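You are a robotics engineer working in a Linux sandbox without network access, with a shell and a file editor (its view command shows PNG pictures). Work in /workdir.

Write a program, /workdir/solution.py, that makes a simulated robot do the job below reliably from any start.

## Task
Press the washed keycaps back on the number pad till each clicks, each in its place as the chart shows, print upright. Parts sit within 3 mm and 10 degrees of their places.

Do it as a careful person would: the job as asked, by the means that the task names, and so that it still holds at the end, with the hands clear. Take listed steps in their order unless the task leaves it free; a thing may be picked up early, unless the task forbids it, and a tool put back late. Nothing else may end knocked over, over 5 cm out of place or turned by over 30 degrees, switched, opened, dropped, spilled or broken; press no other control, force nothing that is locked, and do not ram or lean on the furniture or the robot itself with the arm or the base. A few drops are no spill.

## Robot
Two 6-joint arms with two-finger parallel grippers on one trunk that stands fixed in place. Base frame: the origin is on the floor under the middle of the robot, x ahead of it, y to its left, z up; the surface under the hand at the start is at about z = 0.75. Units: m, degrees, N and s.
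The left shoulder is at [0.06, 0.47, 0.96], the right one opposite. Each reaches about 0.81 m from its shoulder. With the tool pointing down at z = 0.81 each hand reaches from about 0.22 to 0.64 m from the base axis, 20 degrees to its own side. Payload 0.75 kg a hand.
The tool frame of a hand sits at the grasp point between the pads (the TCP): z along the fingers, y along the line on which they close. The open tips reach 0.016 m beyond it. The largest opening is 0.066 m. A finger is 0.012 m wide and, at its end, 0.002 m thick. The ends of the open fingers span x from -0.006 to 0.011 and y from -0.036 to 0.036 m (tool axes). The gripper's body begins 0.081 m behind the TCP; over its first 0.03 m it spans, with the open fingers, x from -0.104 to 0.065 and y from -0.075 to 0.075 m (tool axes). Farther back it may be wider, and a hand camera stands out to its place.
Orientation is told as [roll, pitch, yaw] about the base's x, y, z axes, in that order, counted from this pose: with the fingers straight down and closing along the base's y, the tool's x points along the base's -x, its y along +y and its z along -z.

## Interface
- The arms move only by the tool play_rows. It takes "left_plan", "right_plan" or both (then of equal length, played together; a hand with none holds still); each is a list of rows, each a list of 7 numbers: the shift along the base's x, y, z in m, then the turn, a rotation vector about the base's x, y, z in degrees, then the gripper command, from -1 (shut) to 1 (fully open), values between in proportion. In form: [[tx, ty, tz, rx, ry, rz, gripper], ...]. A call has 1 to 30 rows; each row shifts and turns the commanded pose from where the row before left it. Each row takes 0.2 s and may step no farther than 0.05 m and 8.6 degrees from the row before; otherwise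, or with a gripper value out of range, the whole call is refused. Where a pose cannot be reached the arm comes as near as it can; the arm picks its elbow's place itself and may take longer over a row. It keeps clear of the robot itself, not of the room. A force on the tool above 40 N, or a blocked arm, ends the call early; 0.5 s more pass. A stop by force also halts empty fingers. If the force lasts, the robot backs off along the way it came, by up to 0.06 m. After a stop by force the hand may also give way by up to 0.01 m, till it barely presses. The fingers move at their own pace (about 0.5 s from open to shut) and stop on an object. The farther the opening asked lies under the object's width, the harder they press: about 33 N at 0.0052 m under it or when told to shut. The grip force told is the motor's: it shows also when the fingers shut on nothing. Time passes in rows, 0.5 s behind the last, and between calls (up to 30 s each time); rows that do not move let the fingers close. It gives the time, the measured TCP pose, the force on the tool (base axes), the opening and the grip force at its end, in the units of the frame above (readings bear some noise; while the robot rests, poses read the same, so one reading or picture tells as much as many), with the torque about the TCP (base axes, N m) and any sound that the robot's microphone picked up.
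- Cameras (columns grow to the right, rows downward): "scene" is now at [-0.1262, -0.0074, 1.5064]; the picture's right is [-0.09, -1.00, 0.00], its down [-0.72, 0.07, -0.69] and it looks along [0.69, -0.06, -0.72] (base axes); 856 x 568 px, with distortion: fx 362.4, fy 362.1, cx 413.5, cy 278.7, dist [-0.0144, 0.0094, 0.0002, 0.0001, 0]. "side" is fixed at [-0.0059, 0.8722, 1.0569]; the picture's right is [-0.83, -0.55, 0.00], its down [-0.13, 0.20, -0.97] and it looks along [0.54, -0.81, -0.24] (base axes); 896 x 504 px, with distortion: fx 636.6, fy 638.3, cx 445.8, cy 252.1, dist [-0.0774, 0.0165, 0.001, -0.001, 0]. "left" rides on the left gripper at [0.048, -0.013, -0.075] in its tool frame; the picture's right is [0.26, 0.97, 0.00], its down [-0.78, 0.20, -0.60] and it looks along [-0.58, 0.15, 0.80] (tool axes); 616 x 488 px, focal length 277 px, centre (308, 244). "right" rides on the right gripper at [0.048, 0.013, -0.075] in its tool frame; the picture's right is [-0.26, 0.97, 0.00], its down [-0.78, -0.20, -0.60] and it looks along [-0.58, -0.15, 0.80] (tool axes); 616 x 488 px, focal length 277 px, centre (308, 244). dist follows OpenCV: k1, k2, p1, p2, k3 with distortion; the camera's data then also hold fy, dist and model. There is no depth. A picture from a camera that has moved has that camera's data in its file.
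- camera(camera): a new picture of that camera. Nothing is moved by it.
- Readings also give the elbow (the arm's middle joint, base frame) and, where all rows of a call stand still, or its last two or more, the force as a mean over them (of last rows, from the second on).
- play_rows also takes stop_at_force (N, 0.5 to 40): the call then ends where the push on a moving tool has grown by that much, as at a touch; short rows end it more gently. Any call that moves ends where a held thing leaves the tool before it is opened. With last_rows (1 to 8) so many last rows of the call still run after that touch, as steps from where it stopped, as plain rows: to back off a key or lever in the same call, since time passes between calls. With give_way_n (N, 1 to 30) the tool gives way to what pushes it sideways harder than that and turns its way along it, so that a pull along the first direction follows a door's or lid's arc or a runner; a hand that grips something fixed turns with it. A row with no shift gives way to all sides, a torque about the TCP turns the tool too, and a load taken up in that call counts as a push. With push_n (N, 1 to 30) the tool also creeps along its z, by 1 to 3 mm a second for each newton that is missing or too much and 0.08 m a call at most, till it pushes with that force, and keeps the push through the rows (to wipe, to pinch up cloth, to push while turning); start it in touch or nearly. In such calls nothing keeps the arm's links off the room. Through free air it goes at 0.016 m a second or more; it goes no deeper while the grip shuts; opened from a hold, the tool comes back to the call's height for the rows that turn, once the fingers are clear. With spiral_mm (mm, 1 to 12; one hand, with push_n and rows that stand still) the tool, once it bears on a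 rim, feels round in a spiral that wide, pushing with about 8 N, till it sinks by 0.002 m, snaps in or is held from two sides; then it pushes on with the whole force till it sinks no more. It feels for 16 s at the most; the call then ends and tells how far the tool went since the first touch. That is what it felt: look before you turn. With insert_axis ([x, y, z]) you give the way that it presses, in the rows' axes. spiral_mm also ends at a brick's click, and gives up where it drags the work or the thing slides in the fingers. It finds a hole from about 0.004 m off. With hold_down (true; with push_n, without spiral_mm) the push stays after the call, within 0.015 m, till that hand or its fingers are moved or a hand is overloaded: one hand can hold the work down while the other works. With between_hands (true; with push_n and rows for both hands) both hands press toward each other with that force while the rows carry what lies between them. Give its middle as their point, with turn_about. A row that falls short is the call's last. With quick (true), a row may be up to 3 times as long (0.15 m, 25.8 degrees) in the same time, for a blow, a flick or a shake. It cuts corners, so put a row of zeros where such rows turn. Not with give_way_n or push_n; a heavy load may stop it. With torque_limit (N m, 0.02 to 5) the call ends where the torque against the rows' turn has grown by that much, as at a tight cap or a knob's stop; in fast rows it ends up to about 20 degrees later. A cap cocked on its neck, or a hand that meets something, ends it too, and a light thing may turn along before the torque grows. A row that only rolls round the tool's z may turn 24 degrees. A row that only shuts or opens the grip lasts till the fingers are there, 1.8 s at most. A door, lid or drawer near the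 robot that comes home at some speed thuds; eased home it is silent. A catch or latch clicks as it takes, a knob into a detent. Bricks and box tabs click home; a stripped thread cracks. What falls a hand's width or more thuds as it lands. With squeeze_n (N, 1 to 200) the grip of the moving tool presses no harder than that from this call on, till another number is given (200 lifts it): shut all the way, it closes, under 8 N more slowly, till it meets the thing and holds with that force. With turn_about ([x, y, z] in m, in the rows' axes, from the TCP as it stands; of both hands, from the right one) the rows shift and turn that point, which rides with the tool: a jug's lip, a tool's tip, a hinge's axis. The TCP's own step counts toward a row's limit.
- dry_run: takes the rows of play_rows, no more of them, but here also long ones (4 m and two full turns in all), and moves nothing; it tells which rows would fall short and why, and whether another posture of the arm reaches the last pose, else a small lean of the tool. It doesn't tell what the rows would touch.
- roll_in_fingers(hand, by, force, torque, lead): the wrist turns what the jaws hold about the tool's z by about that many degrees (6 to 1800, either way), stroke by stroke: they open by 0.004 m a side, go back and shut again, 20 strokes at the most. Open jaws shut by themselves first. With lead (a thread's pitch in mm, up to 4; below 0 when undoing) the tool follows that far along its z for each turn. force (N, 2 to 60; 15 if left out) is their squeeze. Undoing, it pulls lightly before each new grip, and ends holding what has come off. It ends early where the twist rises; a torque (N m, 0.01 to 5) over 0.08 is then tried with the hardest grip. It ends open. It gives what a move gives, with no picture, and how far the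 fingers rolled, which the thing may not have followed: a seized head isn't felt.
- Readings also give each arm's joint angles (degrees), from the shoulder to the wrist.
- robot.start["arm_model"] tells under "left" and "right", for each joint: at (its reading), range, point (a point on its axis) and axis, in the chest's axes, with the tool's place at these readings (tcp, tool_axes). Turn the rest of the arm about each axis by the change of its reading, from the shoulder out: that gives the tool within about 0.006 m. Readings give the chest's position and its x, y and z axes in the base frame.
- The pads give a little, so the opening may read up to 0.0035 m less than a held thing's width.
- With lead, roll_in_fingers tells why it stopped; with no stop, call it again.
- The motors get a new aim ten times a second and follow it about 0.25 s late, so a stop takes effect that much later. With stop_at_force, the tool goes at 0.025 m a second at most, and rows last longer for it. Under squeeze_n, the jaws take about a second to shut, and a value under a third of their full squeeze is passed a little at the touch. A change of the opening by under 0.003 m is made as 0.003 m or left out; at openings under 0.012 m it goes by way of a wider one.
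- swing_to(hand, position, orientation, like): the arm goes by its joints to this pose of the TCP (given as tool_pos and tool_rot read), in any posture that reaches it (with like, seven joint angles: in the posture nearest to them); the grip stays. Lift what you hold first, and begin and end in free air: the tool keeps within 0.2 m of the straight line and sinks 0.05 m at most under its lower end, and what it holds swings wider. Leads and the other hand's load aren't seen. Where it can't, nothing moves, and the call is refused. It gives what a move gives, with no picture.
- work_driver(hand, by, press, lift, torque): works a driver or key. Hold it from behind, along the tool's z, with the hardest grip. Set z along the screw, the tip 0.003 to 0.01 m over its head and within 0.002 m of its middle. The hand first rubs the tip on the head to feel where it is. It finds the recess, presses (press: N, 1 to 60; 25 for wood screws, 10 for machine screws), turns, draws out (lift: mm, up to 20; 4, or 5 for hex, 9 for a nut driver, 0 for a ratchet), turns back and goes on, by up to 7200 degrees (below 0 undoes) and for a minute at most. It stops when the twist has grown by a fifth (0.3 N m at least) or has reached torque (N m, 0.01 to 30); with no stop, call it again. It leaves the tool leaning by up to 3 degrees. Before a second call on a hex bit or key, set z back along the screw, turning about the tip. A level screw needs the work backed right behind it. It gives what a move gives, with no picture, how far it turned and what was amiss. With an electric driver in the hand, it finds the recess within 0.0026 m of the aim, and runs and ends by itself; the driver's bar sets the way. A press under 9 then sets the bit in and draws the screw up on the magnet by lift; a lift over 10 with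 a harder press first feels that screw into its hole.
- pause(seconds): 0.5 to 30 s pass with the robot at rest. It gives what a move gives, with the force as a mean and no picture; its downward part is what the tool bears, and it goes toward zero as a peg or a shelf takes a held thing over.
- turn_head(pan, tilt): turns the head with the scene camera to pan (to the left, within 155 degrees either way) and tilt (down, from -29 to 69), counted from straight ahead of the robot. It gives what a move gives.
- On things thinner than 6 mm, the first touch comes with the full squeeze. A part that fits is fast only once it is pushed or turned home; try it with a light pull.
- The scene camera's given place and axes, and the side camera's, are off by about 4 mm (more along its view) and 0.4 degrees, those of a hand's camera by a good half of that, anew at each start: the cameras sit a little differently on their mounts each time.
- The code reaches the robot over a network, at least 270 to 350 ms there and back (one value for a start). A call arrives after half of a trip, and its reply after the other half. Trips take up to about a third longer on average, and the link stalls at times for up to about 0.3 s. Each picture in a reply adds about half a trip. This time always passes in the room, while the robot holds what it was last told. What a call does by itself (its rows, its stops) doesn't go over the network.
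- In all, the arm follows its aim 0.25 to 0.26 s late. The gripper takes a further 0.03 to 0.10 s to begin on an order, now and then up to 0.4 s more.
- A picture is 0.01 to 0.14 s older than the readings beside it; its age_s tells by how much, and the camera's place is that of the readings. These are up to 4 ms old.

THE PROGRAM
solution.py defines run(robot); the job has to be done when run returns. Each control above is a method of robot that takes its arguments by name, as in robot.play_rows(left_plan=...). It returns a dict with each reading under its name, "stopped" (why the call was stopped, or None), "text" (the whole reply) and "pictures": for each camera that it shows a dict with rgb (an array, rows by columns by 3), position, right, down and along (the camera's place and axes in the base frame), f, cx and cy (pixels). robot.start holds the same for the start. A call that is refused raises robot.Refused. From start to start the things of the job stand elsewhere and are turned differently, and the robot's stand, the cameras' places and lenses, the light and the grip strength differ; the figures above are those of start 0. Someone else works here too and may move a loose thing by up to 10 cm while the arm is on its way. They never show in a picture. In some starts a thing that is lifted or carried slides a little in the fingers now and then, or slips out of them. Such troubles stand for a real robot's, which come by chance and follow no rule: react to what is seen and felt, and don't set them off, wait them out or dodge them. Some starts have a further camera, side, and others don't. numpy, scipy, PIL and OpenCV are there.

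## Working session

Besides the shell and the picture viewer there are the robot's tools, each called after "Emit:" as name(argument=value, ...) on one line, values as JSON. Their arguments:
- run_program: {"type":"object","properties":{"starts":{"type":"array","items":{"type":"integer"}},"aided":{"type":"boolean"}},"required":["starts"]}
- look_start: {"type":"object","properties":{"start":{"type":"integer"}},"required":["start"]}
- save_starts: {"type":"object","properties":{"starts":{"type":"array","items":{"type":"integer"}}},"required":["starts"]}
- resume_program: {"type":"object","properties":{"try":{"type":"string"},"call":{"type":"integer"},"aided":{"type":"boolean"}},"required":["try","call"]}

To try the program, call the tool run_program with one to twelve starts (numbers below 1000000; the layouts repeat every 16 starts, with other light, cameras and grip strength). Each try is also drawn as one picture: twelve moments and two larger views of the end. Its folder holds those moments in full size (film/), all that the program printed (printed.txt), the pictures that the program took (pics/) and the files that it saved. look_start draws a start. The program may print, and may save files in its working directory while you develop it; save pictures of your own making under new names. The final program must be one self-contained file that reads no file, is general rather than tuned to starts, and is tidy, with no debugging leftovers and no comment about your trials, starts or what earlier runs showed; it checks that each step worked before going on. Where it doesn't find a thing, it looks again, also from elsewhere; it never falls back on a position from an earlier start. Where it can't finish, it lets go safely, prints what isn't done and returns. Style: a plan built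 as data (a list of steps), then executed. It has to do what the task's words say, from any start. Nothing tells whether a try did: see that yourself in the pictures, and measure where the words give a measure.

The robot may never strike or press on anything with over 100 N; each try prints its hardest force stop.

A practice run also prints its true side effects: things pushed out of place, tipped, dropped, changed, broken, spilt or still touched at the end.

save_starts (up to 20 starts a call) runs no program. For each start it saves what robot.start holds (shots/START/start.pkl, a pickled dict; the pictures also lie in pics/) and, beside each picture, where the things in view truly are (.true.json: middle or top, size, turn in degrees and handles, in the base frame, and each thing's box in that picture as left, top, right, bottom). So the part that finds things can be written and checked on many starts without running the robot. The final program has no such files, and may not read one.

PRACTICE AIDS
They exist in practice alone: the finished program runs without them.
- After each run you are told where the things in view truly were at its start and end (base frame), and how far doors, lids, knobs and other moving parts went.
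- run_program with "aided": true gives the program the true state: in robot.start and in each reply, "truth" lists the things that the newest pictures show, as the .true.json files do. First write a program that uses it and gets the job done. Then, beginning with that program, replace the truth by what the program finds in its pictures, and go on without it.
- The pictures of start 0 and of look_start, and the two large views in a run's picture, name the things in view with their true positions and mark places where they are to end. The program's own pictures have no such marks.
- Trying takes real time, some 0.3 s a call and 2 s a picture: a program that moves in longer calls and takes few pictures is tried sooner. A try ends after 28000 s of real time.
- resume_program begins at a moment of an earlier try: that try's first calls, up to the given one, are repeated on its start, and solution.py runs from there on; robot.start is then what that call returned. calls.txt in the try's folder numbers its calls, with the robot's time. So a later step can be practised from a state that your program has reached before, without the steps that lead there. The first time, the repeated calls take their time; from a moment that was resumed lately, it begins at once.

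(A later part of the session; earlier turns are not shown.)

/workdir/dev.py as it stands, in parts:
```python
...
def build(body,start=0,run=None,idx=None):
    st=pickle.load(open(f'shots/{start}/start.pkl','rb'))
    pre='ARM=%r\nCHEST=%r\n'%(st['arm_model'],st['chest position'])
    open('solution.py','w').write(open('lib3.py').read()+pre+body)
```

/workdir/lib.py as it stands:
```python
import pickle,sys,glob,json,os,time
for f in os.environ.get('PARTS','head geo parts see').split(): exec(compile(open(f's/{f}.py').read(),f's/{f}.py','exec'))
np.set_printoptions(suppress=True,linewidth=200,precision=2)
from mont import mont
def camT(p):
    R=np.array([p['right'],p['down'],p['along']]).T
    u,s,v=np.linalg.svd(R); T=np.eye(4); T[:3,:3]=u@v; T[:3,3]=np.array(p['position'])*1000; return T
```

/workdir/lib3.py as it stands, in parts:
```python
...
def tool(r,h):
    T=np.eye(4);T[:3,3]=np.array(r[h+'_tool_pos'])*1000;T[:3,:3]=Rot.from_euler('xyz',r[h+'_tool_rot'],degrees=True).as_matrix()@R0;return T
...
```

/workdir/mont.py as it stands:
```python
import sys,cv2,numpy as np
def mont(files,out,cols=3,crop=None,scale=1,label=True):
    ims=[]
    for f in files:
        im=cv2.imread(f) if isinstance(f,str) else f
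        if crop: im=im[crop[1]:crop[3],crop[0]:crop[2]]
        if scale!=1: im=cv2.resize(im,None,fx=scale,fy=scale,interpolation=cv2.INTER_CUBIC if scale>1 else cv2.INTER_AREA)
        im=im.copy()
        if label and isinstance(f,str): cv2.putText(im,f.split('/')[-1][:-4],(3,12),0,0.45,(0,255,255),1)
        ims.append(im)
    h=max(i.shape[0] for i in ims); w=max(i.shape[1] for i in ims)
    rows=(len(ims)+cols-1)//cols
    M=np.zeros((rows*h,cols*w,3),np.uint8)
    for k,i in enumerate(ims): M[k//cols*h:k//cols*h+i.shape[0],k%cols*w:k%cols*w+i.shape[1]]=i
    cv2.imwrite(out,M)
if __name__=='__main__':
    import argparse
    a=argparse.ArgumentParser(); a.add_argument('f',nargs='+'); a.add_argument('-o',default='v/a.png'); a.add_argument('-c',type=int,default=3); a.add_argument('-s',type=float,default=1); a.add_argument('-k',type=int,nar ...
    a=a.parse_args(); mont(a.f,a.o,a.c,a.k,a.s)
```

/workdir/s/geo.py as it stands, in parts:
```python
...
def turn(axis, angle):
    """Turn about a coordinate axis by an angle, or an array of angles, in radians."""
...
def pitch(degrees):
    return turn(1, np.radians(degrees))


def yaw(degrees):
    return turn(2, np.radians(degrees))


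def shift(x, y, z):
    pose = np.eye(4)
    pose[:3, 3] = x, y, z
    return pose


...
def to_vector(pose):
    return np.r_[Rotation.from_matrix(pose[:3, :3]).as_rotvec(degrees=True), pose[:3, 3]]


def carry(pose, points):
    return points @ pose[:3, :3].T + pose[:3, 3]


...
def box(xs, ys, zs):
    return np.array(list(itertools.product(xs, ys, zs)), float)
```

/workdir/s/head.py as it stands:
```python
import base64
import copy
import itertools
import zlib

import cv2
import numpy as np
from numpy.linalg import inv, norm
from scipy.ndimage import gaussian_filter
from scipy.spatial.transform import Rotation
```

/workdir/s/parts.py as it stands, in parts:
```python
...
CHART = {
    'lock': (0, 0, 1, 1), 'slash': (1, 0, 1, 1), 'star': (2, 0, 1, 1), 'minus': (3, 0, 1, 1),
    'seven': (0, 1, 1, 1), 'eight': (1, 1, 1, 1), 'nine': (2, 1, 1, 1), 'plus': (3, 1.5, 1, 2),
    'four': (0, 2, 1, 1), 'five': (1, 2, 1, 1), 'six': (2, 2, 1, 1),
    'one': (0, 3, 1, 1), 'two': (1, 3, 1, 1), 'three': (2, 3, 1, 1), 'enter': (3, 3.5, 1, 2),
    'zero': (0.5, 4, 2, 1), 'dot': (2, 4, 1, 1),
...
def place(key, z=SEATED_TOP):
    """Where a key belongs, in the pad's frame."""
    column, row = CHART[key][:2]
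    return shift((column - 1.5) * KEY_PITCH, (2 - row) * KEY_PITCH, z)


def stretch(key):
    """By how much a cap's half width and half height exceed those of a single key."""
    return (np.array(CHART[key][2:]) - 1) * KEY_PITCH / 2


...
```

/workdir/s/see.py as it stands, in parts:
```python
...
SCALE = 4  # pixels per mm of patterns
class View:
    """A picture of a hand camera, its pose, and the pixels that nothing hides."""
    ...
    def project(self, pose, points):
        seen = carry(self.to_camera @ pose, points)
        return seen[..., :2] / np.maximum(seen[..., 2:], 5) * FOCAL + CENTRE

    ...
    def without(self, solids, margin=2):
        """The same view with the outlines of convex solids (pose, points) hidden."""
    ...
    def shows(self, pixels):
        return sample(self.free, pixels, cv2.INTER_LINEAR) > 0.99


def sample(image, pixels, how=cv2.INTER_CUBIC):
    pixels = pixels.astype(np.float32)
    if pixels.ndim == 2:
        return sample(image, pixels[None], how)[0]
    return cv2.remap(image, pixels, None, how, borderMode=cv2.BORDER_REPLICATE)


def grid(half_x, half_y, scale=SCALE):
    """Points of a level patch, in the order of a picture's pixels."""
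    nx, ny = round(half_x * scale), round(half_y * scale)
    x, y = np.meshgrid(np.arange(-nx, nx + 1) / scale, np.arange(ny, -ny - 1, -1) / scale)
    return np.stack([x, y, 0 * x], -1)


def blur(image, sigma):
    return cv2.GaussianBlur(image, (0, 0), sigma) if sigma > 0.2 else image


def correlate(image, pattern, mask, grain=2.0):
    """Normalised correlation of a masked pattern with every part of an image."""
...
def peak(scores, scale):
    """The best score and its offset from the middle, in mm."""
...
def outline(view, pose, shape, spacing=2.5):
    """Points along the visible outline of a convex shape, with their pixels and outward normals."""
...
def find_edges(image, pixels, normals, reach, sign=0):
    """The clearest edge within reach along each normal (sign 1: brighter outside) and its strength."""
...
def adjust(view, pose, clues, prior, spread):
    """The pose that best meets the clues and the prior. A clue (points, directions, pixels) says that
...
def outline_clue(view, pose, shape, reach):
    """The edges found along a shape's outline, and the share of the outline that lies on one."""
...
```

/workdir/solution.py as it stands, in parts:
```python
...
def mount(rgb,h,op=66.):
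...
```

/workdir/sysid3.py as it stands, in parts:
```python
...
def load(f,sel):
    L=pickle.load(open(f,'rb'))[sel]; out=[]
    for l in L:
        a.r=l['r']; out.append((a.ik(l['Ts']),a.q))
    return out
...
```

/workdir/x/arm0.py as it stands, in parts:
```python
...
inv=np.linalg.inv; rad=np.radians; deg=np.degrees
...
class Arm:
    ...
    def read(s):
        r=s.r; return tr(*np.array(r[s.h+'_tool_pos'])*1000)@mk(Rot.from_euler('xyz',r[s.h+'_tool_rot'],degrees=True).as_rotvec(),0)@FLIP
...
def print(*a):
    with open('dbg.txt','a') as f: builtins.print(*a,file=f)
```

View /workdir/v/a.png

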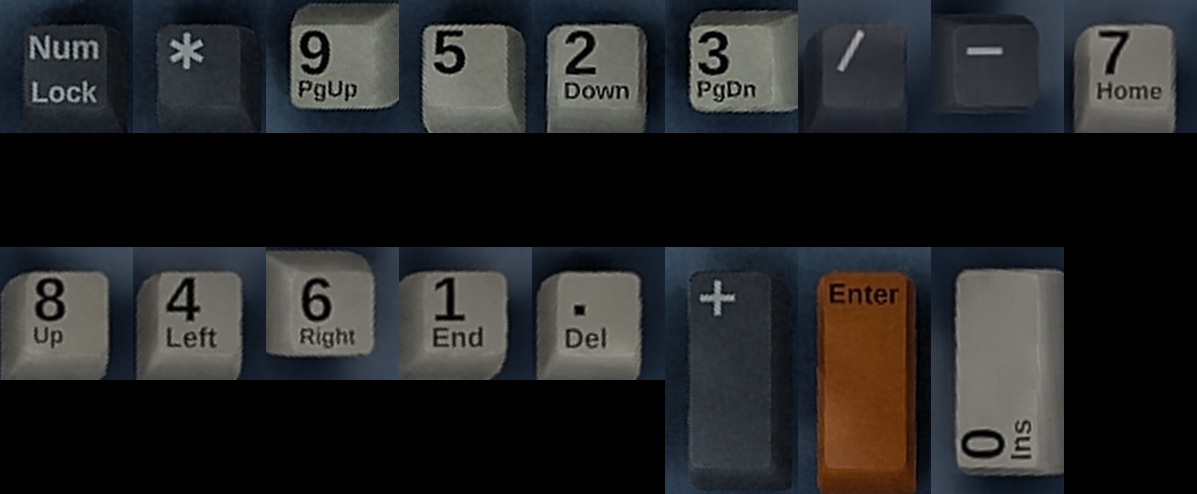

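```bash
cd /workdir; cat > mkleg.py <<'E'
def ink_of(patch,key):
    G=grid(6.25,6.25); B=np.stack([np.ones_like(patch),G[...,0],G[...,1]],-1); sg=1 if key in('lock','slash','star','minus','plus') else -1
    inner=(abs(G[...,:2]).max(-1)<5.9); ok=inner&(sg*patch<np.percentile(sg*patch[inner],55))
    for _ in range(4):
        c=np.linalg.lstsq(B[ok],patch[ok],rcond=None)[0]; d=sg*(patch-B@c); top=np.percentile(d[inner],99.3)
        ok=inner&(cv2.dilate((d>.25*top).astype(np.uint8),np.ones((5,5)))==0)
    return d/top
def pack(inks):
    out=[]
    for a in inks:
        core=(a>.5).astype(np.uint8); core[:1]=core[-1:]=core[:,:1]=core[:,-1:]=0
        n,l,st,_=cv2.connectedComponentsWithStats(core); core=np.isin(l,[i for i in range(1,n) if st[i,4]>=3 and a[l==i][...].size and (l==i)[3:-3,3:-3].any()]).astype(np.uint8)
        out.append(np.round(np.clip(a*cv2.dilate(core,np.ones((5,5))),0,1)*5).astype(np.uint8))
    out=np.array(out); txt=base64.b85encode(zlib.compress(out.tobytes(),9)).decode()
    open('s/legends.py','w').write("\n# The print of each cap, in the chart's order: 51 x 51 pixels of ink, 0 to 5, packed.\nPACKED_LEGENDS = '''\n"+'\n'.join(txt[i:i+116] for i in range(0,len(txt),116))+"\n'''\n")
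    print(len(txt)); mont([cv2.cvtColor(255-o*51,cv2.COLOR_GRAY2BGR) for o in out],'v/a.png',9,scale=2.5)
E
cat >> s/see.py <<'E'


# ---------------------------------------------------------------- finding caps

PRINT_HALF = 6.25
LIGHT_INK = ('lock', 'slash', 'star', 'minus', 'plus')
INK = np.frombuffer(zlib.decompress(base64.b85decode(''.join(PACKED_LEGENDS.split()))), np.uint8)
LEGENDS = {key: ink.astype(np.float32) / (5 if key in LIGHT_INK else -5)
           for key, ink in zip(CHART, INK.reshape(-1, 51, 51))}


def print_middle(key):
    """The middle of the square that holds the print, which on long caps is at the left or top end."""
    return shift(*stretch(key) * [-1, 1], 0)


def legend(key, sharpness, scale=SCALE):
    """A cap's print as it looks in a picture with that many pixels per mm."""
    softer = 0.55 * np.sqrt(max(min(sharpness, scale) ** -2 - 3.0 ** -2, 0))
    return sample(blur(LEGENDS[key], softer * SCALE), 25 + grid(PRINT_HALF, PRINT_HALF, scale)[..., :2] * [SCALE, -SCALE])


def legend_clue(view, key, pose):
    """What the print says about a cap's pose, and how well it matches there."""
    points = carry(print_middle(key), grid(PRINT_HALF, PRINT_HALF))
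    pixels = view.project(pose, points)
    seen = view.shows(pixels)
    pattern = legend(key, view.sharpness(pose))
    if abs(pattern[seen]).sum() < 0.4 * abs(pattern).sum():
        return (np.zeros((0, 3)), np.zeros((0, 2)), np.zeros((0, 2))), 0.0
    shading = np.c_[np.ones(seen.sum()), points[seen, :2]]
    both = np.c_[sample(view.grey, pixels)[seen], pattern[seen]]
    image, ink = (both - shading @ np.linalg.lstsq(shading, both, rcond=None)[0]).T
    match = image @ ink / np.sqrt((image @ image + 4 * len(image)) * (ink @ ink))
    misses = image / max(image @ ink / (ink @ ink), 5) - ink
    steps = np.array([pixels[26, 25] - pixels[25, 25], pixels[25, 26] - pixels[25, 25]])
    slopes = np.stack(np.gradient(pattern), -1)[seen]
    steep = norm(slopes, axis=1) > 0.05
    slopes = slopes[steep] @ np.linalg.pinv(steps).T
    targets = pixels[seen][steep] - slopes * (misses[steep] / (np.sum(slopes ** 2, 1) + 1e-9))[:, None]
    return (points[seen][steep], slopes / 0.25, targets), match


def fit_cap(view, key, pose, prior, spread):
    """Refine a cap's pose. Gives the pose, the match of the print and that of the outline."""
    for reach in (4, 4, 3, 2, 1.5, 1.5):
        ink, match = legend_clue(view, key, pose)
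        edges, share = outline_clue(view, pose, SHAPES[key], reach)
        pose = adjust(view, pose, [ink, edges], prior, spread)
    return pose, match, share


def find_caps(view, keys, near, radius, swing=180, spread=(3, 3, 30, 30, 30, 10)):
    """Face-up caps within a radius of a pose, and turned from it by at most swing degrees.
    Gives the pose and the quality of each key that is found."""
    scale = 2
    sharpness = view.sharpness(near)
    patterns = {key: legend(key, sharpness, scale) for key in keys}
    size = len(patterns[keys[0]])
    points = grid(radius + 17, radius + 17, scale)
    middles = points[size // 2:-(size // 2), size // 2:-(size // 2)]
    grey = blur(view.grey, 0.4 * (sharpness / scale))
    hints = {key: [] for key in keys}
    for angle in np.arange(-swing, swing + 1, 10)[:36]:
        frame = near @ yaw(angle)
        pixels = view.project(frame, points)
        image = sample(grey, pixels, cv2.INTER_LINEAR)
        mean, squares, seen = (cv2.blur(a, (size, size))[size // 2:-(size // 2), size // 2:-(size // 2)]
                               for a in (image, image * image, view.shows(pixels).astype(np.float32)))
        weight = (seen > 0.7) * (norm(middles, axis=2) < radius + 10) / np.sqrt(np.maximum(squares - mean ** 2, 0) + 16)
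        for key, pattern in patterns.items():
            pattern = (pattern - pattern.mean()) / (pattern.std() * pattern.size)
            scores = cv2.matchTemplate(image, pattern, cv2.TM_CCORR) * weight
            _, score, _, (j, i) = cv2.minMaxLoc(scores)
            hints[key].append((score, frame @ shift(*middles[i, j]) @ inv(print_middle(key))))
    fits = []
    for key in keys:
        tried = []
        for score, hint in sorted(hints[key], key=lambda h: -h[0]):
            fresh = all(norm(to_vector(inv(other) @ hint) / [25, 25, 25, 6, 6, 6]) > 1 for other in tried)
            if score > 0.45 and fresh and len(tried) < 6:
                tried.append(hint)
                pose, match, share = fit_cap(view, key, hint, hint, spread)
                if match > 0.7 and share > 0.45:
                    fits.append((match + 0.3 * share, key, pose))
    found = {}
    for quality, key, pose in sorted(fits, key=lambda f: -f[0]):
        if key not in found and all(norm((other - pose)[:2, 3]) > 15 for other, _ in found.values()):
            found[key] = pose, quality
    return found
E
cat > tpl1.py <<'E'
import os; os.environ['PARTS']='head geo parts'
exec(open('lib.py').read()); exec(open('s/see.py').read().split('# ---------------------------------------------------------------- finding caps')[0]); exec(open('mkleg.py').read())
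D={k:(rgb,cam,Q) for k,rgb,cam,Q in pickle.load(open('tpl0.pkl','rb'))}; inks=[]
for k in CHART:
    rgb,cam,Q=D[k]; v=View(rgb,cam); inks.append(ink_of(sample(v.grey,v.project(Q@shift(*stretch(k)*[-1,1],0),grid(6.25,6.25))),k))
pack(inks)
E
OMP_NUM_THREADS=1 python3 tpl1.py; sed -i "s/'head geo parts see'/'head legends geo parts see'/" lib.py
cat > t1.py <<'E'
exec(open('lib.py').read()); cv2.setNumThreads(1)
L=pickle.load(open('runs/003_start0/log.pkl','rb'))
T=json.load(open(glob.glob('shots/0/pics/*scene.true.json')[0]))['things']+[dict(name='zero keycap',centre=[.385,-.247],yaw=-109),dict(name='dot keycap',centre=[.497,-.112],yaw=-94)]
TR={t['name'].split()[0]:shift(*np.array(t['centre'][:2])*1000,766.4)@yaw(t['yaw']) for t in T}
for e in L:
    if e.get('kind')!='pic' or e['tag'] not in ('nine','two','seven','slash','zero'): continue
    v=View(e['pic']['rgb'],camT(e['pic'])); t=time.time()
    F=find_caps(v,list(CHART),shift(460,420 if e['c']=='left' else -170,766),120)
    print(e['tag'],round(time.time()-t,1))
    for k,(P,q) in F.items(): print('   ',k,round(q,2),round(v.sharpness(P),1),to_vector(inv(TR[k])@P))
E
OMP_NUM_THREADS=1 python3 t1.py
```

```text
5238
nine 9.3
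    nine 1.28 2.6 [ 1.39 -0.9  -0.66  1.19  0.4   1.29]
    two 1.25 2.3 [-0.64  0.48 -0.87  0.57 -0.28  0.81]
    plus 1.22 1.6 [-0.58 -0.51 -1.1   2.55  1.69 -1.56]
    three 1.22 1.9 [ 0.54 -0.93 -0.52 -0.    1.6  -0.23]
    star 1.2 1.5 [ 2.89  1.15 -2.62  1.21  2.6  -2.4 ]
    enter 1.1 1.7 [-0.78 -0.76 -0.18  2.75 -0.89 -0.77]
two 7.4
    two 1.27 2.6 [-0.52  0.63 -0.81  1.51 -1.86  1.65]
    five 1.26 1.9 [-0.21 -1.95 -0.74  2.2  -0.41 -0.17]
    nine 1.25 3.1 [ 1.08 -0.71 -0.51  1.98  1.98  2.27]
    star 1.2 1.6 [ 1.7  -1.51 -1.24  3.19  2.8  -2.13]
slash 6.8
    minus 1.27 1.9 [-0.44  0.91 -1.55  8.28 -7.2  -2.52]
    zero 1.26 2.2 [-1.1  -1.25 -0.97  8.13  4.46  1.91]
    seven 1.24 2.4 [-1.68 -1.32 -0.72  7.23  4.79  1.36]
    slash 1.21 2.6 [-1.55  0.24 -1.48  8.17  4.52  0.58]
    one 1.2 1.5 [-1.33 -0.16 -0.61 12.75 -0.35 -3.92]
    dot 1.16 1.6 [-1.75 -0.66 -2.02 10.42  7.56 -4.29]
seven 5.3
    seven 1.26 2.5 [-1.98 -0.58 -0.82  6.1   5.47  0.55]
    zero 1.25 2.4 [-1.14 -1.88 -1.8   6.56  4.32  1.45]
    four 1.25 1.9 [-1.53 -0.44 -1.32  8.46  4.05 -1.77]
    slash 1.25 2.8 [-1.41  0.01 -1.86  7.01  5.54 -0.22]
    eight 1.2 1.5 [-1.69 -1.04 -0.83 11.84  2.07 -4.34]
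    one 1.2 1.6 [-1.98  0.35 -0.92 11.61  0.42 -4.22]
zero 5.1
    zero 1.28 2.6 [-1.08 -1.94 -2.06  4.94  4.58  1.27]
    seven 1.26 2.9 [-1.95 -0.68 -1.09  4.6   6.24  0.57]
    six 1.22 1.9 [ 0.53  1.66 -0.82  3.68 -7.67 -1.75]
    eight 1.21 1.5 [-1.8  -0.48 -0.83 10.27  2.93 -4.57]
```

View /workdir/v/a.png

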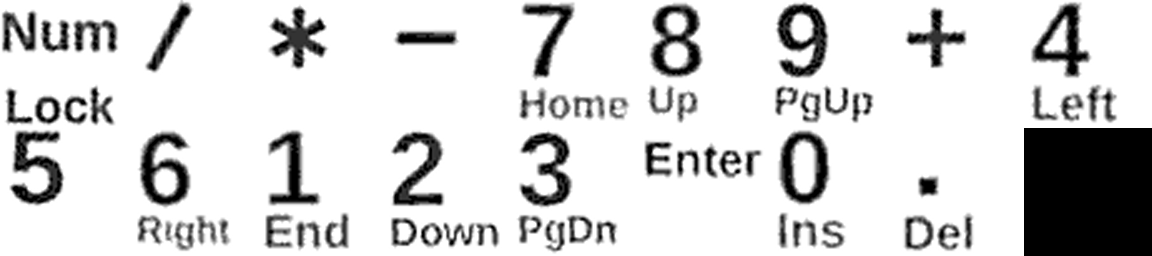

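```bash
cd /workdir; python3 - <<'E'
s=open('s/see.py').read()
a=s.index('def find_caps')
s=s[:a]+'''def scan(view, image, patterns, near, radius, scale, angles):
    """Search an image for square patterns, in the plane of a pose and within a radius of it.
    Gives for each pattern its distinct likely poses, the best first."""
    size = len(patterns[0])
    points = grid(radius + size / scale / 2, radius + size / scale / 2, scale)
    inner = np.s_[size // 2:-(size // 2), size // 2:-(size // 2)]
    within = norm(points[inner], axis=2) <= radius
    image = blur(image, 0.4 * view.sharpness(near) / scale)
    hints = [[] for _ in patterns]
    for angle in angles:
        frame = near @ yaw(angle)
        pixels = view.project(frame, points)
        patch = sample(image, pixels, cv2.INTER_LINEAR)
        mean, squares, seen = (cv2.blur(a, (size, size))[inner]
                               for a in (patch, patch * patch, view.shows(pixels).astype(np.float32)))
        weight = within * (seen > 0.55) / np.sqrt(np.maximum(squares - mean ** 2, 0) + 16)
        for pattern, found in zip(patterns, hints):
            pattern = ((pattern - pattern.mean()) / (pattern.std() * pattern.size)).astype(np.float32)
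            _, score, _, (j, i) = cv2.minMaxLoc(cv2.matchTemplate(patch, pattern, cv2.TM_CCORR) * weight)
            found.append((score, frame @ shift(*points[inner][i, j])))
    result = []
    for found in hints:
        result.append([])
        for score, pose in sorted(found, key=lambda hint: -hint[0]):
            if score > 0.35 and all(norm(to_vector(inv(other) @ pose) / [25, 25, 25, 6, 6, 6]) > 1 for other in result[-1]):
                result[-1].append(pose)
    return result


def legend_hints(view, keys, near, radius, swing=180):
    """Likely poses of each key, by its print alone."""
    patterns = [legend(key, view.sharpness(near), 2) for key in keys]
    hints = scan(view, view.grey, patterns, near, radius + 10, 2, np.arange(-swing, swing + 1, 10)[:36])
    return {key: [pose @ inv(print_middle(key)) for pose in poses] for key, poses in zip(keys, hints)}


def find_caps(view, keys, near, radius, swing=180, spread=(3, 3, 30, 30, 30, 10)):
    """Poses of the face-up caps within a radius of a pose and turned from it by swing degrees at most."""
    fits = []
    for key, hints in legend_hints(view, keys, near, radius, swing).items():
        for hint in hints[:6]:
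            pose, match, share = fit_cap(view, key, hint, hint, spread)
            if match > 0.75 and share > 0.45:
                fits.append((match + 0.3 * share, key, pose, match, share))
    found = {}
    for _, key, pose, match, share in sorted(fits, key=lambda fit: -fit[0]):
        if key not in found and all(norm((other - pose)[:2, 3]) > 15 for other in found.values()):
            found[key] = pose
            dbg('      found', key, 'match %.2f share %.2f sharp %.1f' % (match, share, view.sharpness(pose)), to_vector(pose))  #dbg
    return found


# ---------------------------------------------------------------- finding the pad

STEM_HALF = 5.5


def stem(eye):
    """How red a bare switch looks from a point, in the plane of the foot of its cross."""
    x, y, _ = np.moveaxis(grid(STEM_HALF, STEM_HALF, 2 * SCALE), -1, 0)

    def cross(height):
        a, b = abs(x + height * eye[0] / eye[2]), abs(y + height * eye[1] / eye[2])
        return (np.maximum(a, b) < 2.05) & (np.minimum(a, b) < 0.6)

    look = np.clip((3.6 - abs(x)) * 8 + 0.5, 0, 1) * np.clip((2.8 - abs(y)) * 8 + 0.5, 0, 1)
    look[np.any([cross(height) for height in np.linspace(0, STEM_TOP - STEM_FOOT, 10)], 0)] = 0.35
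    look[cross(STEM_TOP - STEM_FOOT)] = 1
    return blur(look, 2.5)[::2, ::2]


def seated_solids(pad, seated):
    return [(pad @ place(key), SHAPES[key]) for key in seated]


def key_marks(view, pad, seated, reach):
    """For each key in sight: how well its print or its stem matches, a point of it and its pixel."""
    between = view.without(seated_solids(pad, seated), 1)
    marks = {}
    for key in CHART:
        if key in seated:
            frame, half, source, image = place(key) @ print_middle(key), PRINT_HALF, view, view.grey
        else:
            frame, half, source, image = place(key, STEM_FOOT), STEM_HALF, between, view.red
        pose = pad @ frame
        seen = source.shows(view.project(pose, grid(half, half)))
        if seen.mean() < 0.5:
            continue
        pattern = legend(key, view.sharpness(pose)) if key in seated else stem((inv(pose) @ view.pose)[:3, 3])
        if abs(pattern[seen]).sum() > 0.85 * abs(pattern).sum():
            patch = sample(image, view.project(pose, grid(half + reach, half + reach)))
            score, offset = peak(correlate(patch, pattern, seen), SCALE)
            marks[key] = score, frame[:3, 3], view.project(pose, offset)
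    return marks


def fit_pad(view, pad, seated, spread=(2, 2, 4, 6, 6, 6), reach=6):
    """Refine the pad's pose. Gives the pose and how many keys bear it out, or 0 if the pad is not there."""
    prior = pad
    for reach, error in ((reach, 1.5), (2, 0.4), (1, 0.15)):
        marks = key_marks(view, pad, seated, reach)
        good = [mark for mark in marks.values() if mark[0] > 0.7]
        if not good:
            return pad, 0
        clues = [(np.array([point, point]), np.eye(2) / error, np.array([pixel, pixel])) for _, point, pixel in good]
        pad = adjust(view, pad, clues, prior, spread)
    misses = np.array([norm(view.project(pad, point) - pixel) for _, point, pixel in good])
    agreed = np.sum(misses < 1)
    _, pixels, normals = outline(view.without(seated_solids(pad, seated)), pad, CASE, 6)
    on_edge = find_edges(view.rgb, pixels, normals, 2 * view.sharpness(pad))[1] > 8 if len(pixels) > 20 else [True]
    dbg('      pad', agreed, 'of', len(marks), 'score %.2f miss %.2f edge %.2f/%d' % (np.median([m[0] for m in good]), np.median(misses), np.mean(on_edge), len(pixels)), to_vector(inv(prior) @ pad))  #dbg
    return pad, agreed * (agreed >= 0.7 * len(marks) and np.mean(on_edge) > 0.6)


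def find_pad(view, near, radius, seated):
    """The pad's pose, searched for within a radius of a pose, or None."""
    hints = []
    bare = [key for key in CHART if key not in seated]
    if len(bare) > 5:
        points = grid(50, 50, 0.6)
        spots = sum(np.exp(-np.sum((points - place(key, 0)[:3, 3]) ** 2, -1) / 25) for key in bare)
        crimson = np.maximum(view.red - abs(view.rgb[..., 1] - view.rgb[..., 2]), 0)
        hints += scan(view, crimson, [spots], near, radius, 0.6, range(0, 360, 4))[0][:4]
    if seated:
        top = near @ shift(0, 0, SEATED_TOP)
        for key, poses in legend_hints(view, sorted(seated, key=lambda k: -abs(LEGENDS[k]).sum())[:6], top, radius + 45).items():
            for hint in poses[:1]:
                pose = hint
                for _ in range(4):
                    pose = adjust(view, pose, [legend_clue(view, key, pose)[0]], hint, (1, 1, 20, 20, 20, 5))
                hints.append(pose @ inv(place(key)))
    fits = [fit_pad(view, hint, seated, (3, 3, 10, 20, 20, 10)) for hint in hints]
    pad, count = max(fits, key=lambda fit: fit[1], default=(None, 0))
    return pad if count >= 7 else None
'''
open('s/see.py','w').write(s)
E
cat >> lib.py <<'E'
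VERB=True
def dbg(*a):
    if VERB: print(*a)
cv2.setNumThreads(1)
E
cat > t2.py <<'E'
exec(open('lib.py').read())
L=pickle.load(open('runs/003_start0/log.pkl','rb'))
for e in L:
    if e.get('kind')!='pic' or e['tag']!='pad': continue
    v=View(e['pic']['rgb'],camT(e['pic'])); t=time.time()
    P=find_pad(v,shift(500,100,772),120,set()); print(round(time.time()-t,1),None if P is None else to_vector(P))
E
OMP_NUM_THREADS=1 python3 t2.py; grep -h -i "pad" runs/008_start0/printed.txt | tail -3;  grep -h "pad " runs/015_start0/dbg.txt | head -3; ls runs/015_start0
```

```text
      pad 17 of 17 score 0.98 miss 0.04 edge 0.97/118 [-0.13  1.1   1.01  0.08 -0.29  1.21]
      pad 12 of 16 score 0.98 miss 0.05 edge 0.32/101 [ 0.11 -1.12  1.01  0.96 -0.09  1.54]
      pad 11 of 12 score 0.80 miss 0.11 edge 0.74/98 [-0.32  0.03 -0.98 -1.04 -1.34  1.59]
      pad 11 of 16 score 0.80 miss 0.11 edge 0.48/101 [ 1.12  0.21 -0.97 -1.24 -0.02  1.6 ]
0.9 [  0.02   1.11 -14.99 449.9  136.61 773.21]
      pad 14 of 14 score 0.98 miss 0.03 edge 1.00/106 [ 0.9   1.08  1.69 -0.39 -0.25 -0.72]
      pad 10 of 12 score 0.77 miss 0.11 edge 0.34/128 [ 1.48 -1.03 -0.24  0.32  0.85  0.36]
      pad 10 of 12 score 0.98 miss 0.03 edge 0.31/113 [-0.92 -1.04  1.69 -0.01  0.11 -0.06]
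      pad 8 of 13 score 0.98 miss 0.03 edge 0.39/110 [-0.87 -1.05  5.68  1.36  1.6   0.22]
0.7 [  1.04   0.94 -14.31 451.97 139.52 771.28]
      pad 17 of 17 score 0.98 miss 0.05 edge 0.97/133 [ 0.02  1.32  1.12 -0.37 -1.22  1.21]
      pad 12 of 17 score 0.98 miss 0.06 edge 0.27/132 [-0.05 -1.27  1.1  -0.23  0.88  1.66]
      pad 11 of 15 score 0.79 miss 0.16 edge 0.48/128 [-0.91  0.21 -0.96  0.05 -0.04  2.02]
      pad 11 of 17 score 0.80 miss 0.10 edge 0.40/144 [ 1.34 -0.15 -0.87 -2.18  0.38  1.58]
0.7 [  0.2    1.31 -14.88 452.87 136.51 773.21]
      pad 17 of 17 score 0.98 miss 0.04 edge 0.96/140 [ 0.01  1.47  1.09  0.66 -1.43  1.21]
      pad 11 of 17 score 0.80 miss 0.10 edge 0.44/150 [-1.33  0.5  -1.02  0.18  1.13  1.86]
      pad 12 of 17 score 0.98 miss 0.05 edge 0.28/137 [-0.   -1.46  1.09 -1.25  1.06  1.67]
      pad 11 of 17 score 0.82 miss 0.07 edge 0.42/127 [ 1.34 -0.3  -0.99 -2.29 -0.73  1.4 ]
0.8 [  0.21   1.46 -14.91 454.26 137.64 773.21]
      pad 16 of 17 score 0.98 miss 0.04 edge 0.94/137 [-0.28  1.1   1.1  -0.36  1.15  1.19]
      pad 12 of 14 score 0.99 miss 0.05 edge 0.27/123 [ 0.36 -1.12  1.1  -0.23  0.17  1.44]
      pad 11 of 14 score 0.78 miss 0.09 edge 0.44/118 [ 0.64 -0.02 -0.86  0.21  0.39  1.13]
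      pad 10 of 14 score 0.79 miss 0.15 edge 0.50/126 [-1.23 -0.49 -0.93 -0.78 -0.06  1.98]
0.8 [ -0.12   1.13 -14.9  449.87 138.11 773.19]
      pad 17 of 17 score 0.98 miss 0.05 edge 0.93/134 [-0.45  1.15  1.14  0.9   1.09  0.8 ]
      pad 12 of 15 score 0.99 miss 0.06 edge 0.25/119 [ 0.48 -1.15  1.15  0.18  0.24  1.05]
      pad 10 of 15 score 0.79 miss 0.18 edge 0.49/115 [ 0.8   0.55 -0.76  0.2  -0.92  0.97]
      pad 11 of 17 score 0.80 miss 0.14 edge 0.41/156 [-1.23 -0.86 -0.81 -2.21 -0.31  1.41]
0.7 [ -0.29   1.21 -14.86 449.93 139.77 772.8 ]
      pad 16 of 17 score 0.98 miss 0.04 edge 0.92/144 [-0.06  1.84  1.42 -0.21 -0.24  0.94]
      pad 11 of 17 score 0.99 miss 0.04 edge 0.21/139 [ 0.1  -1.75  1.42 -0.28 -0.01  1.53]
      pad 10 of 17 score 0.80 miss 0.07 edge 0.44/147 [-1.62 -0.23 -0.47 -0.9   0.32  1.85]
      pad 10 of 17 score 0.80 miss 0.09 edge 0.33/138 [ 1.51 -0.34 -0.59  0.5   0.3   1.28]
0.8 [  0.2    1.84 -14.58 448.95 140.4  772.94]
      pad 16 of 17 score 0.98 miss 0.04 edge 0.87/149 [-1.03  1.3   0.77  0.43 -0.97  2.63]
      pad 12 of 17 score 0.99 miss 0.04 edge 0.23/142 [ 0.93 -1.38  0.76 -1.12  0.51  2.72]
      pad 10 of 15 score 0.80 miss 0.16 edge 0.53/114 [-1.15 -0.64 -1.3  -0.43  0.62  3.37]
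      pad 11 of 17 score 0.80 miss 0.12 edge 0.33/139 [ 1.48  1.25 -1.2  -0.32 -0.5   2.71]
0.8 [ -0.84   1.43 -15.23 451.64 135.4  774.63]
calls.txt
film
film.png
log.pkl
pics
printed.txt
solution.pygrep: runs/015_start0/dbg.txt: No such file or directory
```

```bash
cd /workdir; cat > s/scene.py <<'E'


# ---------------------------------------------------------------- the table from the head camera

TABLE = 750
MAP_SCALE = 0.5
MAP = grid(350, 800, MAP_SCALE) + [550, 0, TABLE]


def top_view(picture):
    """The head camera's picture laid out on the table, and where it has any."""
    axes = np.array([picture['right'], picture['down'], picture['along']])
    seen = (MAP - 1000 * np.array(picture['position'])) @ axes.T
    flat = seen[..., :2] / np.maximum(seen[..., 2:], 1)
    x, y = np.moveaxis(flat, -1, 0)
    k1, k2, p1, p2, k3 = picture.get('dist', np.zeros(5))
    r2 = x * x + y * y
    flat = flat * (1 + r2 * (k1 + r2 * (k2 + r2 * k3)))[..., None]
    flat += np.stack([2 * p1 * x * y + p2 * (r2 + 2 * x * x), 2 * p2 * x * y + p1 * (r2 + 2 * y * y)], -1)
    pixels = flat * [picture['f'], picture.get('fy', picture['f'])] + [picture['cx'], picture['cy']]
    inside = (r2 < 4) & np.all((pixels >= 0) & (pixels < picture['rgb'].shape[1::-1]), -1)
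    return sample(picture['rgb'].astype(np.float32), pixels, cv2.INTER_LINEAR), inside


def patches(mask):
    """The table points of each connected patch of a mask, the largest first."""
    count, labels = cv2.connectedComponents(mask.astype(np.uint8))
    return sorted((MAP[labels == label, :2].astype(np.float32) for label in range(1, count)), key=len, reverse=True)


def overview(picture):
    """The corners of each tray, and the middle of the pad if its red stems show."""
    top, inside = top_view(picture)
    grey = top.mean(2)
    white = np.median(top[inside & (grey > np.percentile(grey[inside], 70))], 0)
    red, green, blue = np.moveaxis(blur(top / white, 1), -1, 0)
    total = red + green + blue + 0.1
    bluish = inside & ((blue - red) / total > 0.1) & (total < 1.8)
    bluish = cv2.morphologyEx(bluish.astype(np.uint8), cv2.MORPH_OPEN, np.ones((5, 5)))
    trays = [cv2.boxPoints(cv2.minAreaRect(patch)) for patch in patches(bluish)[:2]
             if len(patch) > 15000 * MAP_SCALE ** 2]
    crimson = inside & ((red - green - abs(green - blue)) / total > 0.04) & (total < 1.2)
    stems = patches(cv2.morphologyEx(crimson.astype(np.uint8), cv2.MORPH_CLOSE, np.ones((11, 11))))
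    return trays, stems[0].mean(0) if stems and len(stems[0]) > 1200 * MAP_SCALE ** 2 else None
E
sed -i "s/'head legends geo parts see'/'head legends geo parts see scene'/" lib.py
cat > t3.py <<'E'
exec(open('lib.py').read()); ims=[]
for s in range(16):
    p=pickle.load(open(f'shots/{s}/start.pkl','rb'))['pictures']['scene']
    T=json.load(open(glob.glob(f'shots/{s}/pics/*scene.true.json')[0]))['things']; pad=np.array([t for t in T if 'pad' in t['name']][0]['centre'][:2])*1000
    if s==0: print(p.keys(),[t['name'] for t in T if 'keycap' not in t['name']])
    trays,c=overview(p); caps=np.array([t['centre'][:2] for t in T if 'keycap' in t['name']])*1000
    o={t['name']:np.round(np.array(t['centre'])*1000) for t in T if 'keycap' not in t['name'] and 'pad' not in t['name']}
    print(s,[(t.mean(0).round().tolist(),norm(t[0]-t[1]).round().item(),norm(t[1]-t[2]).round().item(),t[:,0].max().round().item()) for t in trays],None if c is None else (c-pad).round(),caps[:,0].max(),{k:v[:2].tolist() for k,v in o.items() if 'tray' not in k})
    im=top_view(p)[0].astype(np.uint8)[...,::-1].copy()
    for t in trays: cv2.polylines(im,[np.int32(np.c_[t[:,0]-200,800-t[:,1]]*.5)],True,(0,255,0))
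    ims.append(np.rot90(im))
mont(ims[:12],'v/a.png',3,scale=.6)
E
OMP_NUM_THREADS=1 python3 t3.py
```

```text
dict_keys(['position', 'right', 'down', 'along', 'f', 'cx', 'cy', 'fy', 'dist', 'model', 'age_s', 'rgb']) ['number pad']
0 [([471.0, 420.0], 222.0, 240.0, 582.0), ([449.0, -179.0], 238.0, 223.0, 565.0)] [16.  3.] 523.0 {}
1 [([459.0, 349.0], 241.0, 223.0, 574.0), ([457.0, -299.0], 222.0, 237.0, 588.0)] [14.  6.] 513.0 {}
2 [([464.0, 420.0], 216.0, 236.0, 572.0), ([465.0, -183.0], 214.0, 234.0, 572.0)] [11.  7.] 531.0 {}
3 [([557.0, 431.0], 236.0, 220.0, 670.0), ([569.0, -195.0], 225.0, 237.0, 694.0)] [12. 11.] 621.0 {}
4 [([511.0, 463.0], 237.0, 220.0, 628.0), ([496.0, -91.0], 220.0, 236.0, 624.0)] [18.  6.] 568.0 {}
5 [([480.0, -338.0], 228.0, 240.0, 594.0), ([483.0, 271.0], 242.0, 226.0, 596.0)] [32. -1.] 523.0 {}
6 [([511.0, 460.0], 223.0, 241.0, 629.0), ([503.0, -185.0], 239.0, 223.0, 617.0)] [20.  3.] 565.0 {}
7 [([547.0, 409.0], 236.0, 220.0, 668.0), ([559.0, -189.0], 236.0, 206.0, 671.0)] [20.  6.] 628.0 {}
8 [([437.0, -348.0], 220.0, 237.0, 566.0), ([454.0, 268.0], 220.0, 239.0, 567.0)] [14.  3.] 516.0 {}
9 [([474.0, -341.0], 242.0, 224.0, 599.0), ([473.0, 267.0], 238.0, 222.0, 584.0)] [21. -2.] 530.0 {}
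10 [([525.0, 478.0], 222.0, 240.0, 636.0), ([514.0, -148.0], 221.0, 237.0, 639.0)] [23. 11.] 573.0 {}
11 [([522.0, -290.0], 220.0, 236.0, 632.0), ([520.0, 328.0], 220.0, 236.0, 630.0)] [20.  5.] 576.0 {}
12 [([534.0, -347.0], 237.0, 219.0, 647.0), ([503.0, 255.0], 237.0, 220.0, 620.0)] [15. -2.] 593.0 {}
13 [([510.0, 375.0], 224.0, 241.0, 627.0), ([487.0, -231.0], 224.0, 239.0, 607.0)] [17. 11.] 571.0 {}
14 [([504.0, 371.0], 238.0, 221.0, 617.0), ([511.0, -235.0], 236.0, 220.0, 635.0)] [ 9. 10.] 581.0 {}
15 [([546.0, 429.0], 238.0, 220.0, 659.0), ([528.0, -197.0], 237.0, 220.0, 643.0)] [6. 7.] 613.0 {}
```

```bash
cd /workdir; cat > s/arm.py <<'E'


# ---------------------------------------------------------------- the arms

UPPER_ARM, FOREARM, HAND = np.array([59.55, 0, 300]), 300, 199.7
STIFFNESS = np.array([43, 265, 227, 10.4, 80, 10.4])  # of the joints, N m per radian
DOWN = pitch(180)
OPEN = 66
TIP = np.array([3.7, 0, 15.2])  # between the ends of the fingers, in the tool's frame
# One finger, counted from its gripping face, and three edges of its outline as the hand camera sees it.
FINGER = np.vstack([box((-1.2, 8.7), (0, 2), (15.3,)), box((-10.8, 14.2), (2.5, 13.7), (-12,)),
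                    box((-24, 21), (6, 28), (-48,))])
FINGER_EDGES = np.array([[[9.314, 3.455, 12], [14.194, 13.688, -12]], [[8.5, 0.253, 15.395], [2, 0.064, 14.99]],
                         [[-2.673, 0.547, 11], [-20.795, 5.487, -40]]])


class Trouble(Exception):
    """Something did not go as planned."""


def fingers(points, opening):
    return [(points + [0, opening / 2, 0]) * [1, side, 1] for side in (1, -1)]


class Arm:
    """One arm, steered in joint angles (radians) with allowance for the friction and give of its joints."""

    def __init__(self, robot, hand):
        model = robot.start['arm_model'][hand]
        self.robot, self.hand, self.side = robot, hand, 1 if hand == 'left' else -1
        self.shoulder = 1000 * (np.array(model['point'][1]) + robot.start['chest position'])
        self.signs = np.where([1, 0, 0, 1, 0, 1], model['axis'][0][2], 1)
        self.mount = shift(47.7, -12.7 * self.side, -75.45) @ yaw(14.83 * self.side) @ pitch(-36.63) @ yaw(90)
        self.mount[:3, :3] = Rotation.from_matrix([[0.256 * self.side, -0.7757, -0.5768],
                                                   [0.9667, 0.2055 * self.side, 0.1525 * self.side],
                                                   [0, -0.5967, 0.8025]]).as_matrix()
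        self.aim, self.gap, self.trim = None, OPEN, np.zeros(6)
        self.read(robot.start)

    def links(self, q):
        waist = shift(*self.shoulder) @ turn(2, q[..., 0])
        upper = waist @ turn(1, q[..., 1])
        elbow = upper @ shift(*UPPER_ARM) @ turn(1, q[..., 2])
        forearm = elbow @ shift(0, 0, FOREARM) @ turn(2, q[..., 3])
        wrist = forearm @ turn(1, q[..., 4])
        return waist, upper, elbow, forearm, wrist, wrist @ turn(2, q[..., 5]) @ shift(0, 0, HAND)

    def forward(self, q):
        return self.links(q)[5]

    def jacobian(self, q, point=np.zeros(3)):
        """How each joint moves a point of the tool (three rows) and turns the tool (three rows)."""
        links = self.links(q)
        axes = np.array([link[:3, axis] for link, axis in zip(links, (2, 1, 1, 2, 1, 2))])
        levers = carry(links[5], point) - np.array([link[:3, 3] for link in links])
        return np.vstack([np.cross(axes, levers).T, axes.T])

    def inverse(self, poses):
        """The joint angles for poses of the tool, NaN where they are out of reach."""
        x, y, z = np.moveaxis(poses[..., :3, 3] - HAND * poses[..., :3, 2] - self.shoulder, -1, 0)
        upper, crank = norm(UPPER_ARM), np.arctan2(UPPER_ARM[0], UPPER_ARM[2])
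        with np.errstate(invalid='ignore'):
            bend = np.arccos((x * x + y * y + z * z - upper ** 2 - FOREARM ** 2) / (2 * upper * FOREARM))
        waist, elbow = np.arctan2(y, x), bend + crank
        lift = np.arctan2(np.hypot(x, y), z) - np.arctan2(FOREARM * np.sin(bend), upper + FOREARM * np.cos(bend)) - crank
        rest = turn(1, -lift - elbow) @ turn(2, -waist) @ poses
        return np.stack([waist, lift, elbow, np.arctan2(rest[..., 1, 2], rest[..., 0, 2]),
                         np.arccos(np.clip(rest[..., 2, 2], -1, 1)), np.arctan2(rest[..., 2, 1], -rest[..., 2, 0])], -1)

    def read(self, reply):
        """Take the joint angles from a reply, refined by the finer reading of the tool's position."""
        q = np.radians(np.delete(reply[self.hand + '_joint angles'], 2)) * self.signs
        slopes = self.jacobian(q)[:3]
        miss = 1000 * np.array(reply[self.hand + '_tool_pos']) - self.forward(q)[:3, 3]
        self.joints = q + slopes.T @ np.linalg.solve(slopes @ slopes.T + 290 ** 2 * np.eye(3), miss)
        self.pose = self.forward(self.joints)
        self.opening = 1000 * reply[self.hand + '_opening']
        self.clicked = 'snap' in str(reply.get('heard', ''))
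        self.reply = reply  #dbg

    def swing(self, pose):
        """Swing through free air, which also tells where the arm is aimed."""
        orientation = Rotation.from_matrix((pose @ DOWN)[:3, :3]).as_euler('xyz', degrees=True)
        self.read(self.robot.swing_to(hand=self.hand, position=(pose[:3, 3] / 1000).tolist(),
                                      orientation=orientation.tolist()))
        self.aim = pose

    def play(self, aims, **options):
        steps = zip([self.aim, *aims], aims)
        rows = [[*((to - at)[:3, 3] / 1000), *to_vector(to @ inv(at))[:3]] for at, to in steps]
        self.aim = None
        self.play_rows(rows, **options)
        self.aim = aims[-1]

    def play_rows(self, rows, **options):
        rows = [[*map(float, row), 2 * self.gap / OPEN - 1] for row in rows]
        for first in range(0, len(rows), 30):
            reply = self.robot.play_rows(**{self.hand + '_plan': rows[first:first + 30]}, **options)
            self.read(reply)
            note = [l for l in reply['text'].split('\n') if not l.startswith(('time', 'left', 'right', 'chest', 'head'))]  #dbg
            if note: dbg('      NOTE', note)  #dbg
            if reply['stopped']:
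                raise Trouble(f'the {self.hand} arm was stopped: {reply["stopped"]}')

    def slack(self, q):
        """The middle and half the width of the band in which a joint's aim may lie without moving it."""
        reach = norm((self.forward(q)[:3, 3] - self.shoulder)[:2])
        middle = np.radians([0, 0.24 - 0.0027 * reach, -0.45, 0, 0, 0])
        return middle + self.trim, np.radians([0.12, 0.24 + 0.0013 * reach, 0.3, 0.04, 0.04, 0])

    def move(self, goal, pace=35):
        """Move to joint angles, by at most pace mm a row, and settle there."""
        if np.isnan(goal).any():
            raise Trouble(f'a pose is out of the {self.hand} arm\'s reach')
        start, target = self.joints, self.forward(goal)
        middle, half = self.slack(goal)
        way = np.clip((goal - start) / np.radians(0.03), -1, 1)
        for count in itertools.count(1):
            shares = np.linspace(0, 1, count + 1)[1:]
            path = start + shares[:, None] * (goal - start)
            poses = self.forward(path)
            dip = self.pose[2, 3] + shares * (target - self.pose)[2, 3] - poses[:, 2, 3]
            path[:, 1] -= np.maximum(dip, 0) / norm((poses[:, :3, 3] - self.shoulder)[:, :2], axis=1)
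            aims = self.forward(path + middle + way * half)
            steps = np.array([to_vector(inv(at) @ to) for at, to in zip([self.pose, *poses], poses)])
            if norm(steps[:, 3:], axis=1).max() <= pace and norm(steps[:, :3], axis=1).max() <= 6.5:
                break
        # Rocking the shoulder's aim inside its slack moves nothing, but brings the other aims exactly home.
        rocking = goal + middle + np.outer(ROCK, [0, half[1], 0, 0, 0, 0])
        self.play([*aims, *[aims[-1]] * HOLD, *self.forward(rocking)])
        log('move', hand=self.hand, start=start, goal=goal, end=self.joints, middle=middle, half=half, count=count, rock=ROCK, hold=HOLD, force=self.reply[self.hand + '_contact_force'])  #dbg

    def go(self, pose, pace=35):
        self.move(self.inverse(pose), pace)

    def nearby(self, pose, point):
        """Joint angles that bring a point of the tool and the tool's heading to where a close pose has
        them. The waist and the elbow, whose friction spoils small moves, stay as they are."""
        q, used = self.joints.copy(), [1, 3, 4, 5]
        for _ in range(4):
            now = self.forward(q)
            miss = np.r_[carry(pose, point) - carry(now, point), np.radians(to_vector(pose @ inv(now))[2])]
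            q[used] += np.linalg.solve(self.jacobian(q, point)[np.ix_([0, 1, 2, 5], used)], miss)
        return q

    def nudge(self, pose, point):
        """A small exact move of a point of the tool. Gives the error that is left."""
        start, goal = self.joints, self.nearby(pose, point)
        self.move(goal, pace=8)
        learn = np.array([0, goal[1] - start[1] > np.radians(0.2), 0, 1, 1, 1])
        self.trim += LEARN * learn * np.clip(goal - self.joints, -0.005, 0.005)
        return carry(self.pose, point) - carry(pose, point)

    def press(self, goal, force):
        """Push straight down with about that force, at joint angles where the tool meets something."""
        middle, _ = self.slack(goal)
        give = -self.jacobian(goal, TIP)[2] / 1000 / STIFFNESS
        self.play(self.forward(goal + middle + np.outer(np.linspace(0, force, 6)[[1, 2, 3, 4, 5, 5, 5]], give)))
        dbg('      press', force, self.reply[self.hand + '_contact_force'], 'opening', self.opening, 'click' * self.clicked)  #dbg

    def relax(self):
        self.move(self.joints)

    def set_gap(self, gap, **options):
        self.gap = gap
        self.play([self.aim], **options)

    def look(self):
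        """A picture of the hand's camera, with the fingers hidden."""
        rgb = self.robot.camera(camera=self.hand)['pictures'][self.hand]['rgb']
        log('look', hand=self.hand, pose=self.pose, mount=self.mount, opening=self.opening, rgb=rgb)  #dbg
        view = View(rgb, self.pose @ self.mount)
        return view.without([(self.pose, finger) for finger in fingers(FINGER, self.opening)], 3)

    def calibrate(self, view):
        """Find how the camera sits on the hand, from the outline of the open fingers. True if it shows well."""
        shares = [np.linspace(0.08, 0.92, count)[:, None] for count in (14, 6, 14)]
        points = np.vstack([a + share * (b - a) for (a, b), share in zip(FINGER_EDGES, shares)])
        ahead = np.vstack([a + (share + 0.01) * (b - a) for (a, b), share in zip(FINGER_EDGES, shares)])
        inside = np.tile([3, 5, -2], (len(points), 1))
        points, ahead, inside = (np.vstack(fingers(part, self.opening)) for part in (points, ahead, inside))
        pose = self.pose
        for reach in (22, 12, 6, 3, 2):
            pixels = view.project(pose, points)
            normals = (view.project(pose, ahead) - pixels)[:, ::-1] * [1, -1]
            outward = np.sign(np.sum((pixels - view.project(pose, inside)) * normals, 1))
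            normals *= (outward / norm(normals, axis=1))[:, None]
            offsets, _ = find_edges(np.log(view.grey + 15) if reach > 3 else view.grey, pixels, normals, reach, 1)
            clue = points, normals / max(0.3, reach / 6), pixels + offsets[:, None] * normals
            pose = adjust(view, pose, [clue], self.pose, (0.15, 0.15, 0.15, 3, 3, 3))
        dbg('   mount', self.hand, to_vector(inv(self.pose) @ pose), np.median(abs(offsets)).round(2), np.mean(abs(offsets) < 0.7).round(2))  #dbg
        if np.mean(abs(offsets) < 0.7) < 0.75:
            return False
        self.mount = inv(pose) @ view.pose
        return True


ROCK, HOLD, LEARN = (-0.4, 0.4, -0.4, 0), 2, 0.4
E
sed -i '/self.mount = shift(47.7/s/ @ yaw(14.83.*//' s/arm.py
cat > s/dbg.py <<'E'
import pickle, builtins, time as _time  #dbg
np.set_printoptions(suppress=True, linewidth=200, precision=2)  #dbg
cv2.setNumThreads(1)  #dbg
_T0 = _time.time()  #dbg
def dbg(*a):  #dbg
    with open('dbg.txt', 'a') as f: builtins.print(*a, file=f)  #dbg
_LOOKS = [0]  #dbg
def log(kind, **kw):  #dbg
    if kind == 'look':  #dbg
        kw['sum'] = int(kw.pop('rgb').sum()); _LOOKS[0] += 1; dbg('    look', _LOOKS[0], kw['hand'], 't=%d' % (_time.time() - _T0))  #dbg
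    with open('log.pkl', 'ab') as f: pickle.dump(dict(kind=kind, **kw), f)  #dbg
E
cat > build.sh <<'E'
#!/bin/bash
# usage: build.sh [extra file]   (FINAL=1 strips the debug lines)
cd /workdir; P="s/head.py s/dbg.py s/geo.py s/parts.py s/legends.py s/see.py s/scene.py s/arm.py $(ls s/plan.py s/job.py 2>/dev/null) $1"
if [ -n "$FINAL" ]; then cat $P | grep -v '#dbg$' > solution.py; else cat $P > solution.py; fi
python3 -c "import ast;ast.parse(open('solution.py').read())" && wc -l solution.py
E
chmod +x build.sh; cat > e1.py <<'E'

def run(robot):
    global ROCK,HOLD,LEARN
    LEARN=0
    rng=np.random.default_rng(1)
    arms=[Arm(robot,h) for h in('left','right')]
    for a in arms: a.swing(shift(330,a.side*560,960)@DOWN)
    p=robot.camera(camera='scene')['pictures']['scene']; trays,pad=overview(p); dbg(trays,pad)
    for a in arms:
        for x,y,z,w in[(280,300,830,90*-a.side),(280,200,820,-90*a.side),(330,330,860,0)]:
            a.go(shift(x,y*a.side,z)@yaw(w)@DOWN); m=a.mount; a.calibrate(a.look()); a.mount=m
        t=max(trays,key=lambda t:t[:,1].mean()*a.side).mean(0)
        for w,ln,z in[(0,0,830),(0,25,830)]:
            cam=shift(0,0,0)@yaw(w)@pitch(ln)@DOWN; 
            a.go(shift(t[0]-(40 if ln==0 else 10),t[1],z)@cam); v=a.look(); m=a.mount; a.calibrate(v); a.mount=m
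            find_caps(v,list(CHART),shift(*t,766),130)
        for x,y in([(400,400),(470,60)] if a.side>0 else [(450,-150)]):
            for i,(ROCK,HOLD) in enumerate([((0,),2),((.4,0),2),((-.4,.4,-.4,0),2),((-.4,.4,-.4,0),4)]*3):
                T=shift(x+rng.uniform(-20,20),y+rng.uniform(-20,20),840)@yaw(rng.uniform(-40,40))@DOWN
                a.go(shift(0,0,35)@T); a.go(T); a.nudge(shift(*rng.uniform(-2,2,2),-10)@a.pose,TIP); a.nudge(shift(*rng.uniform(-1,1,2),rng.choice([0,-1,-3]))@a.pose,TIP)
        a.go(shift(330,a.side*560,960)@DOWN)
    print('done',_time.time()-_T0)
E
./build.sh e1.py
```

```text
776 solution.py
```

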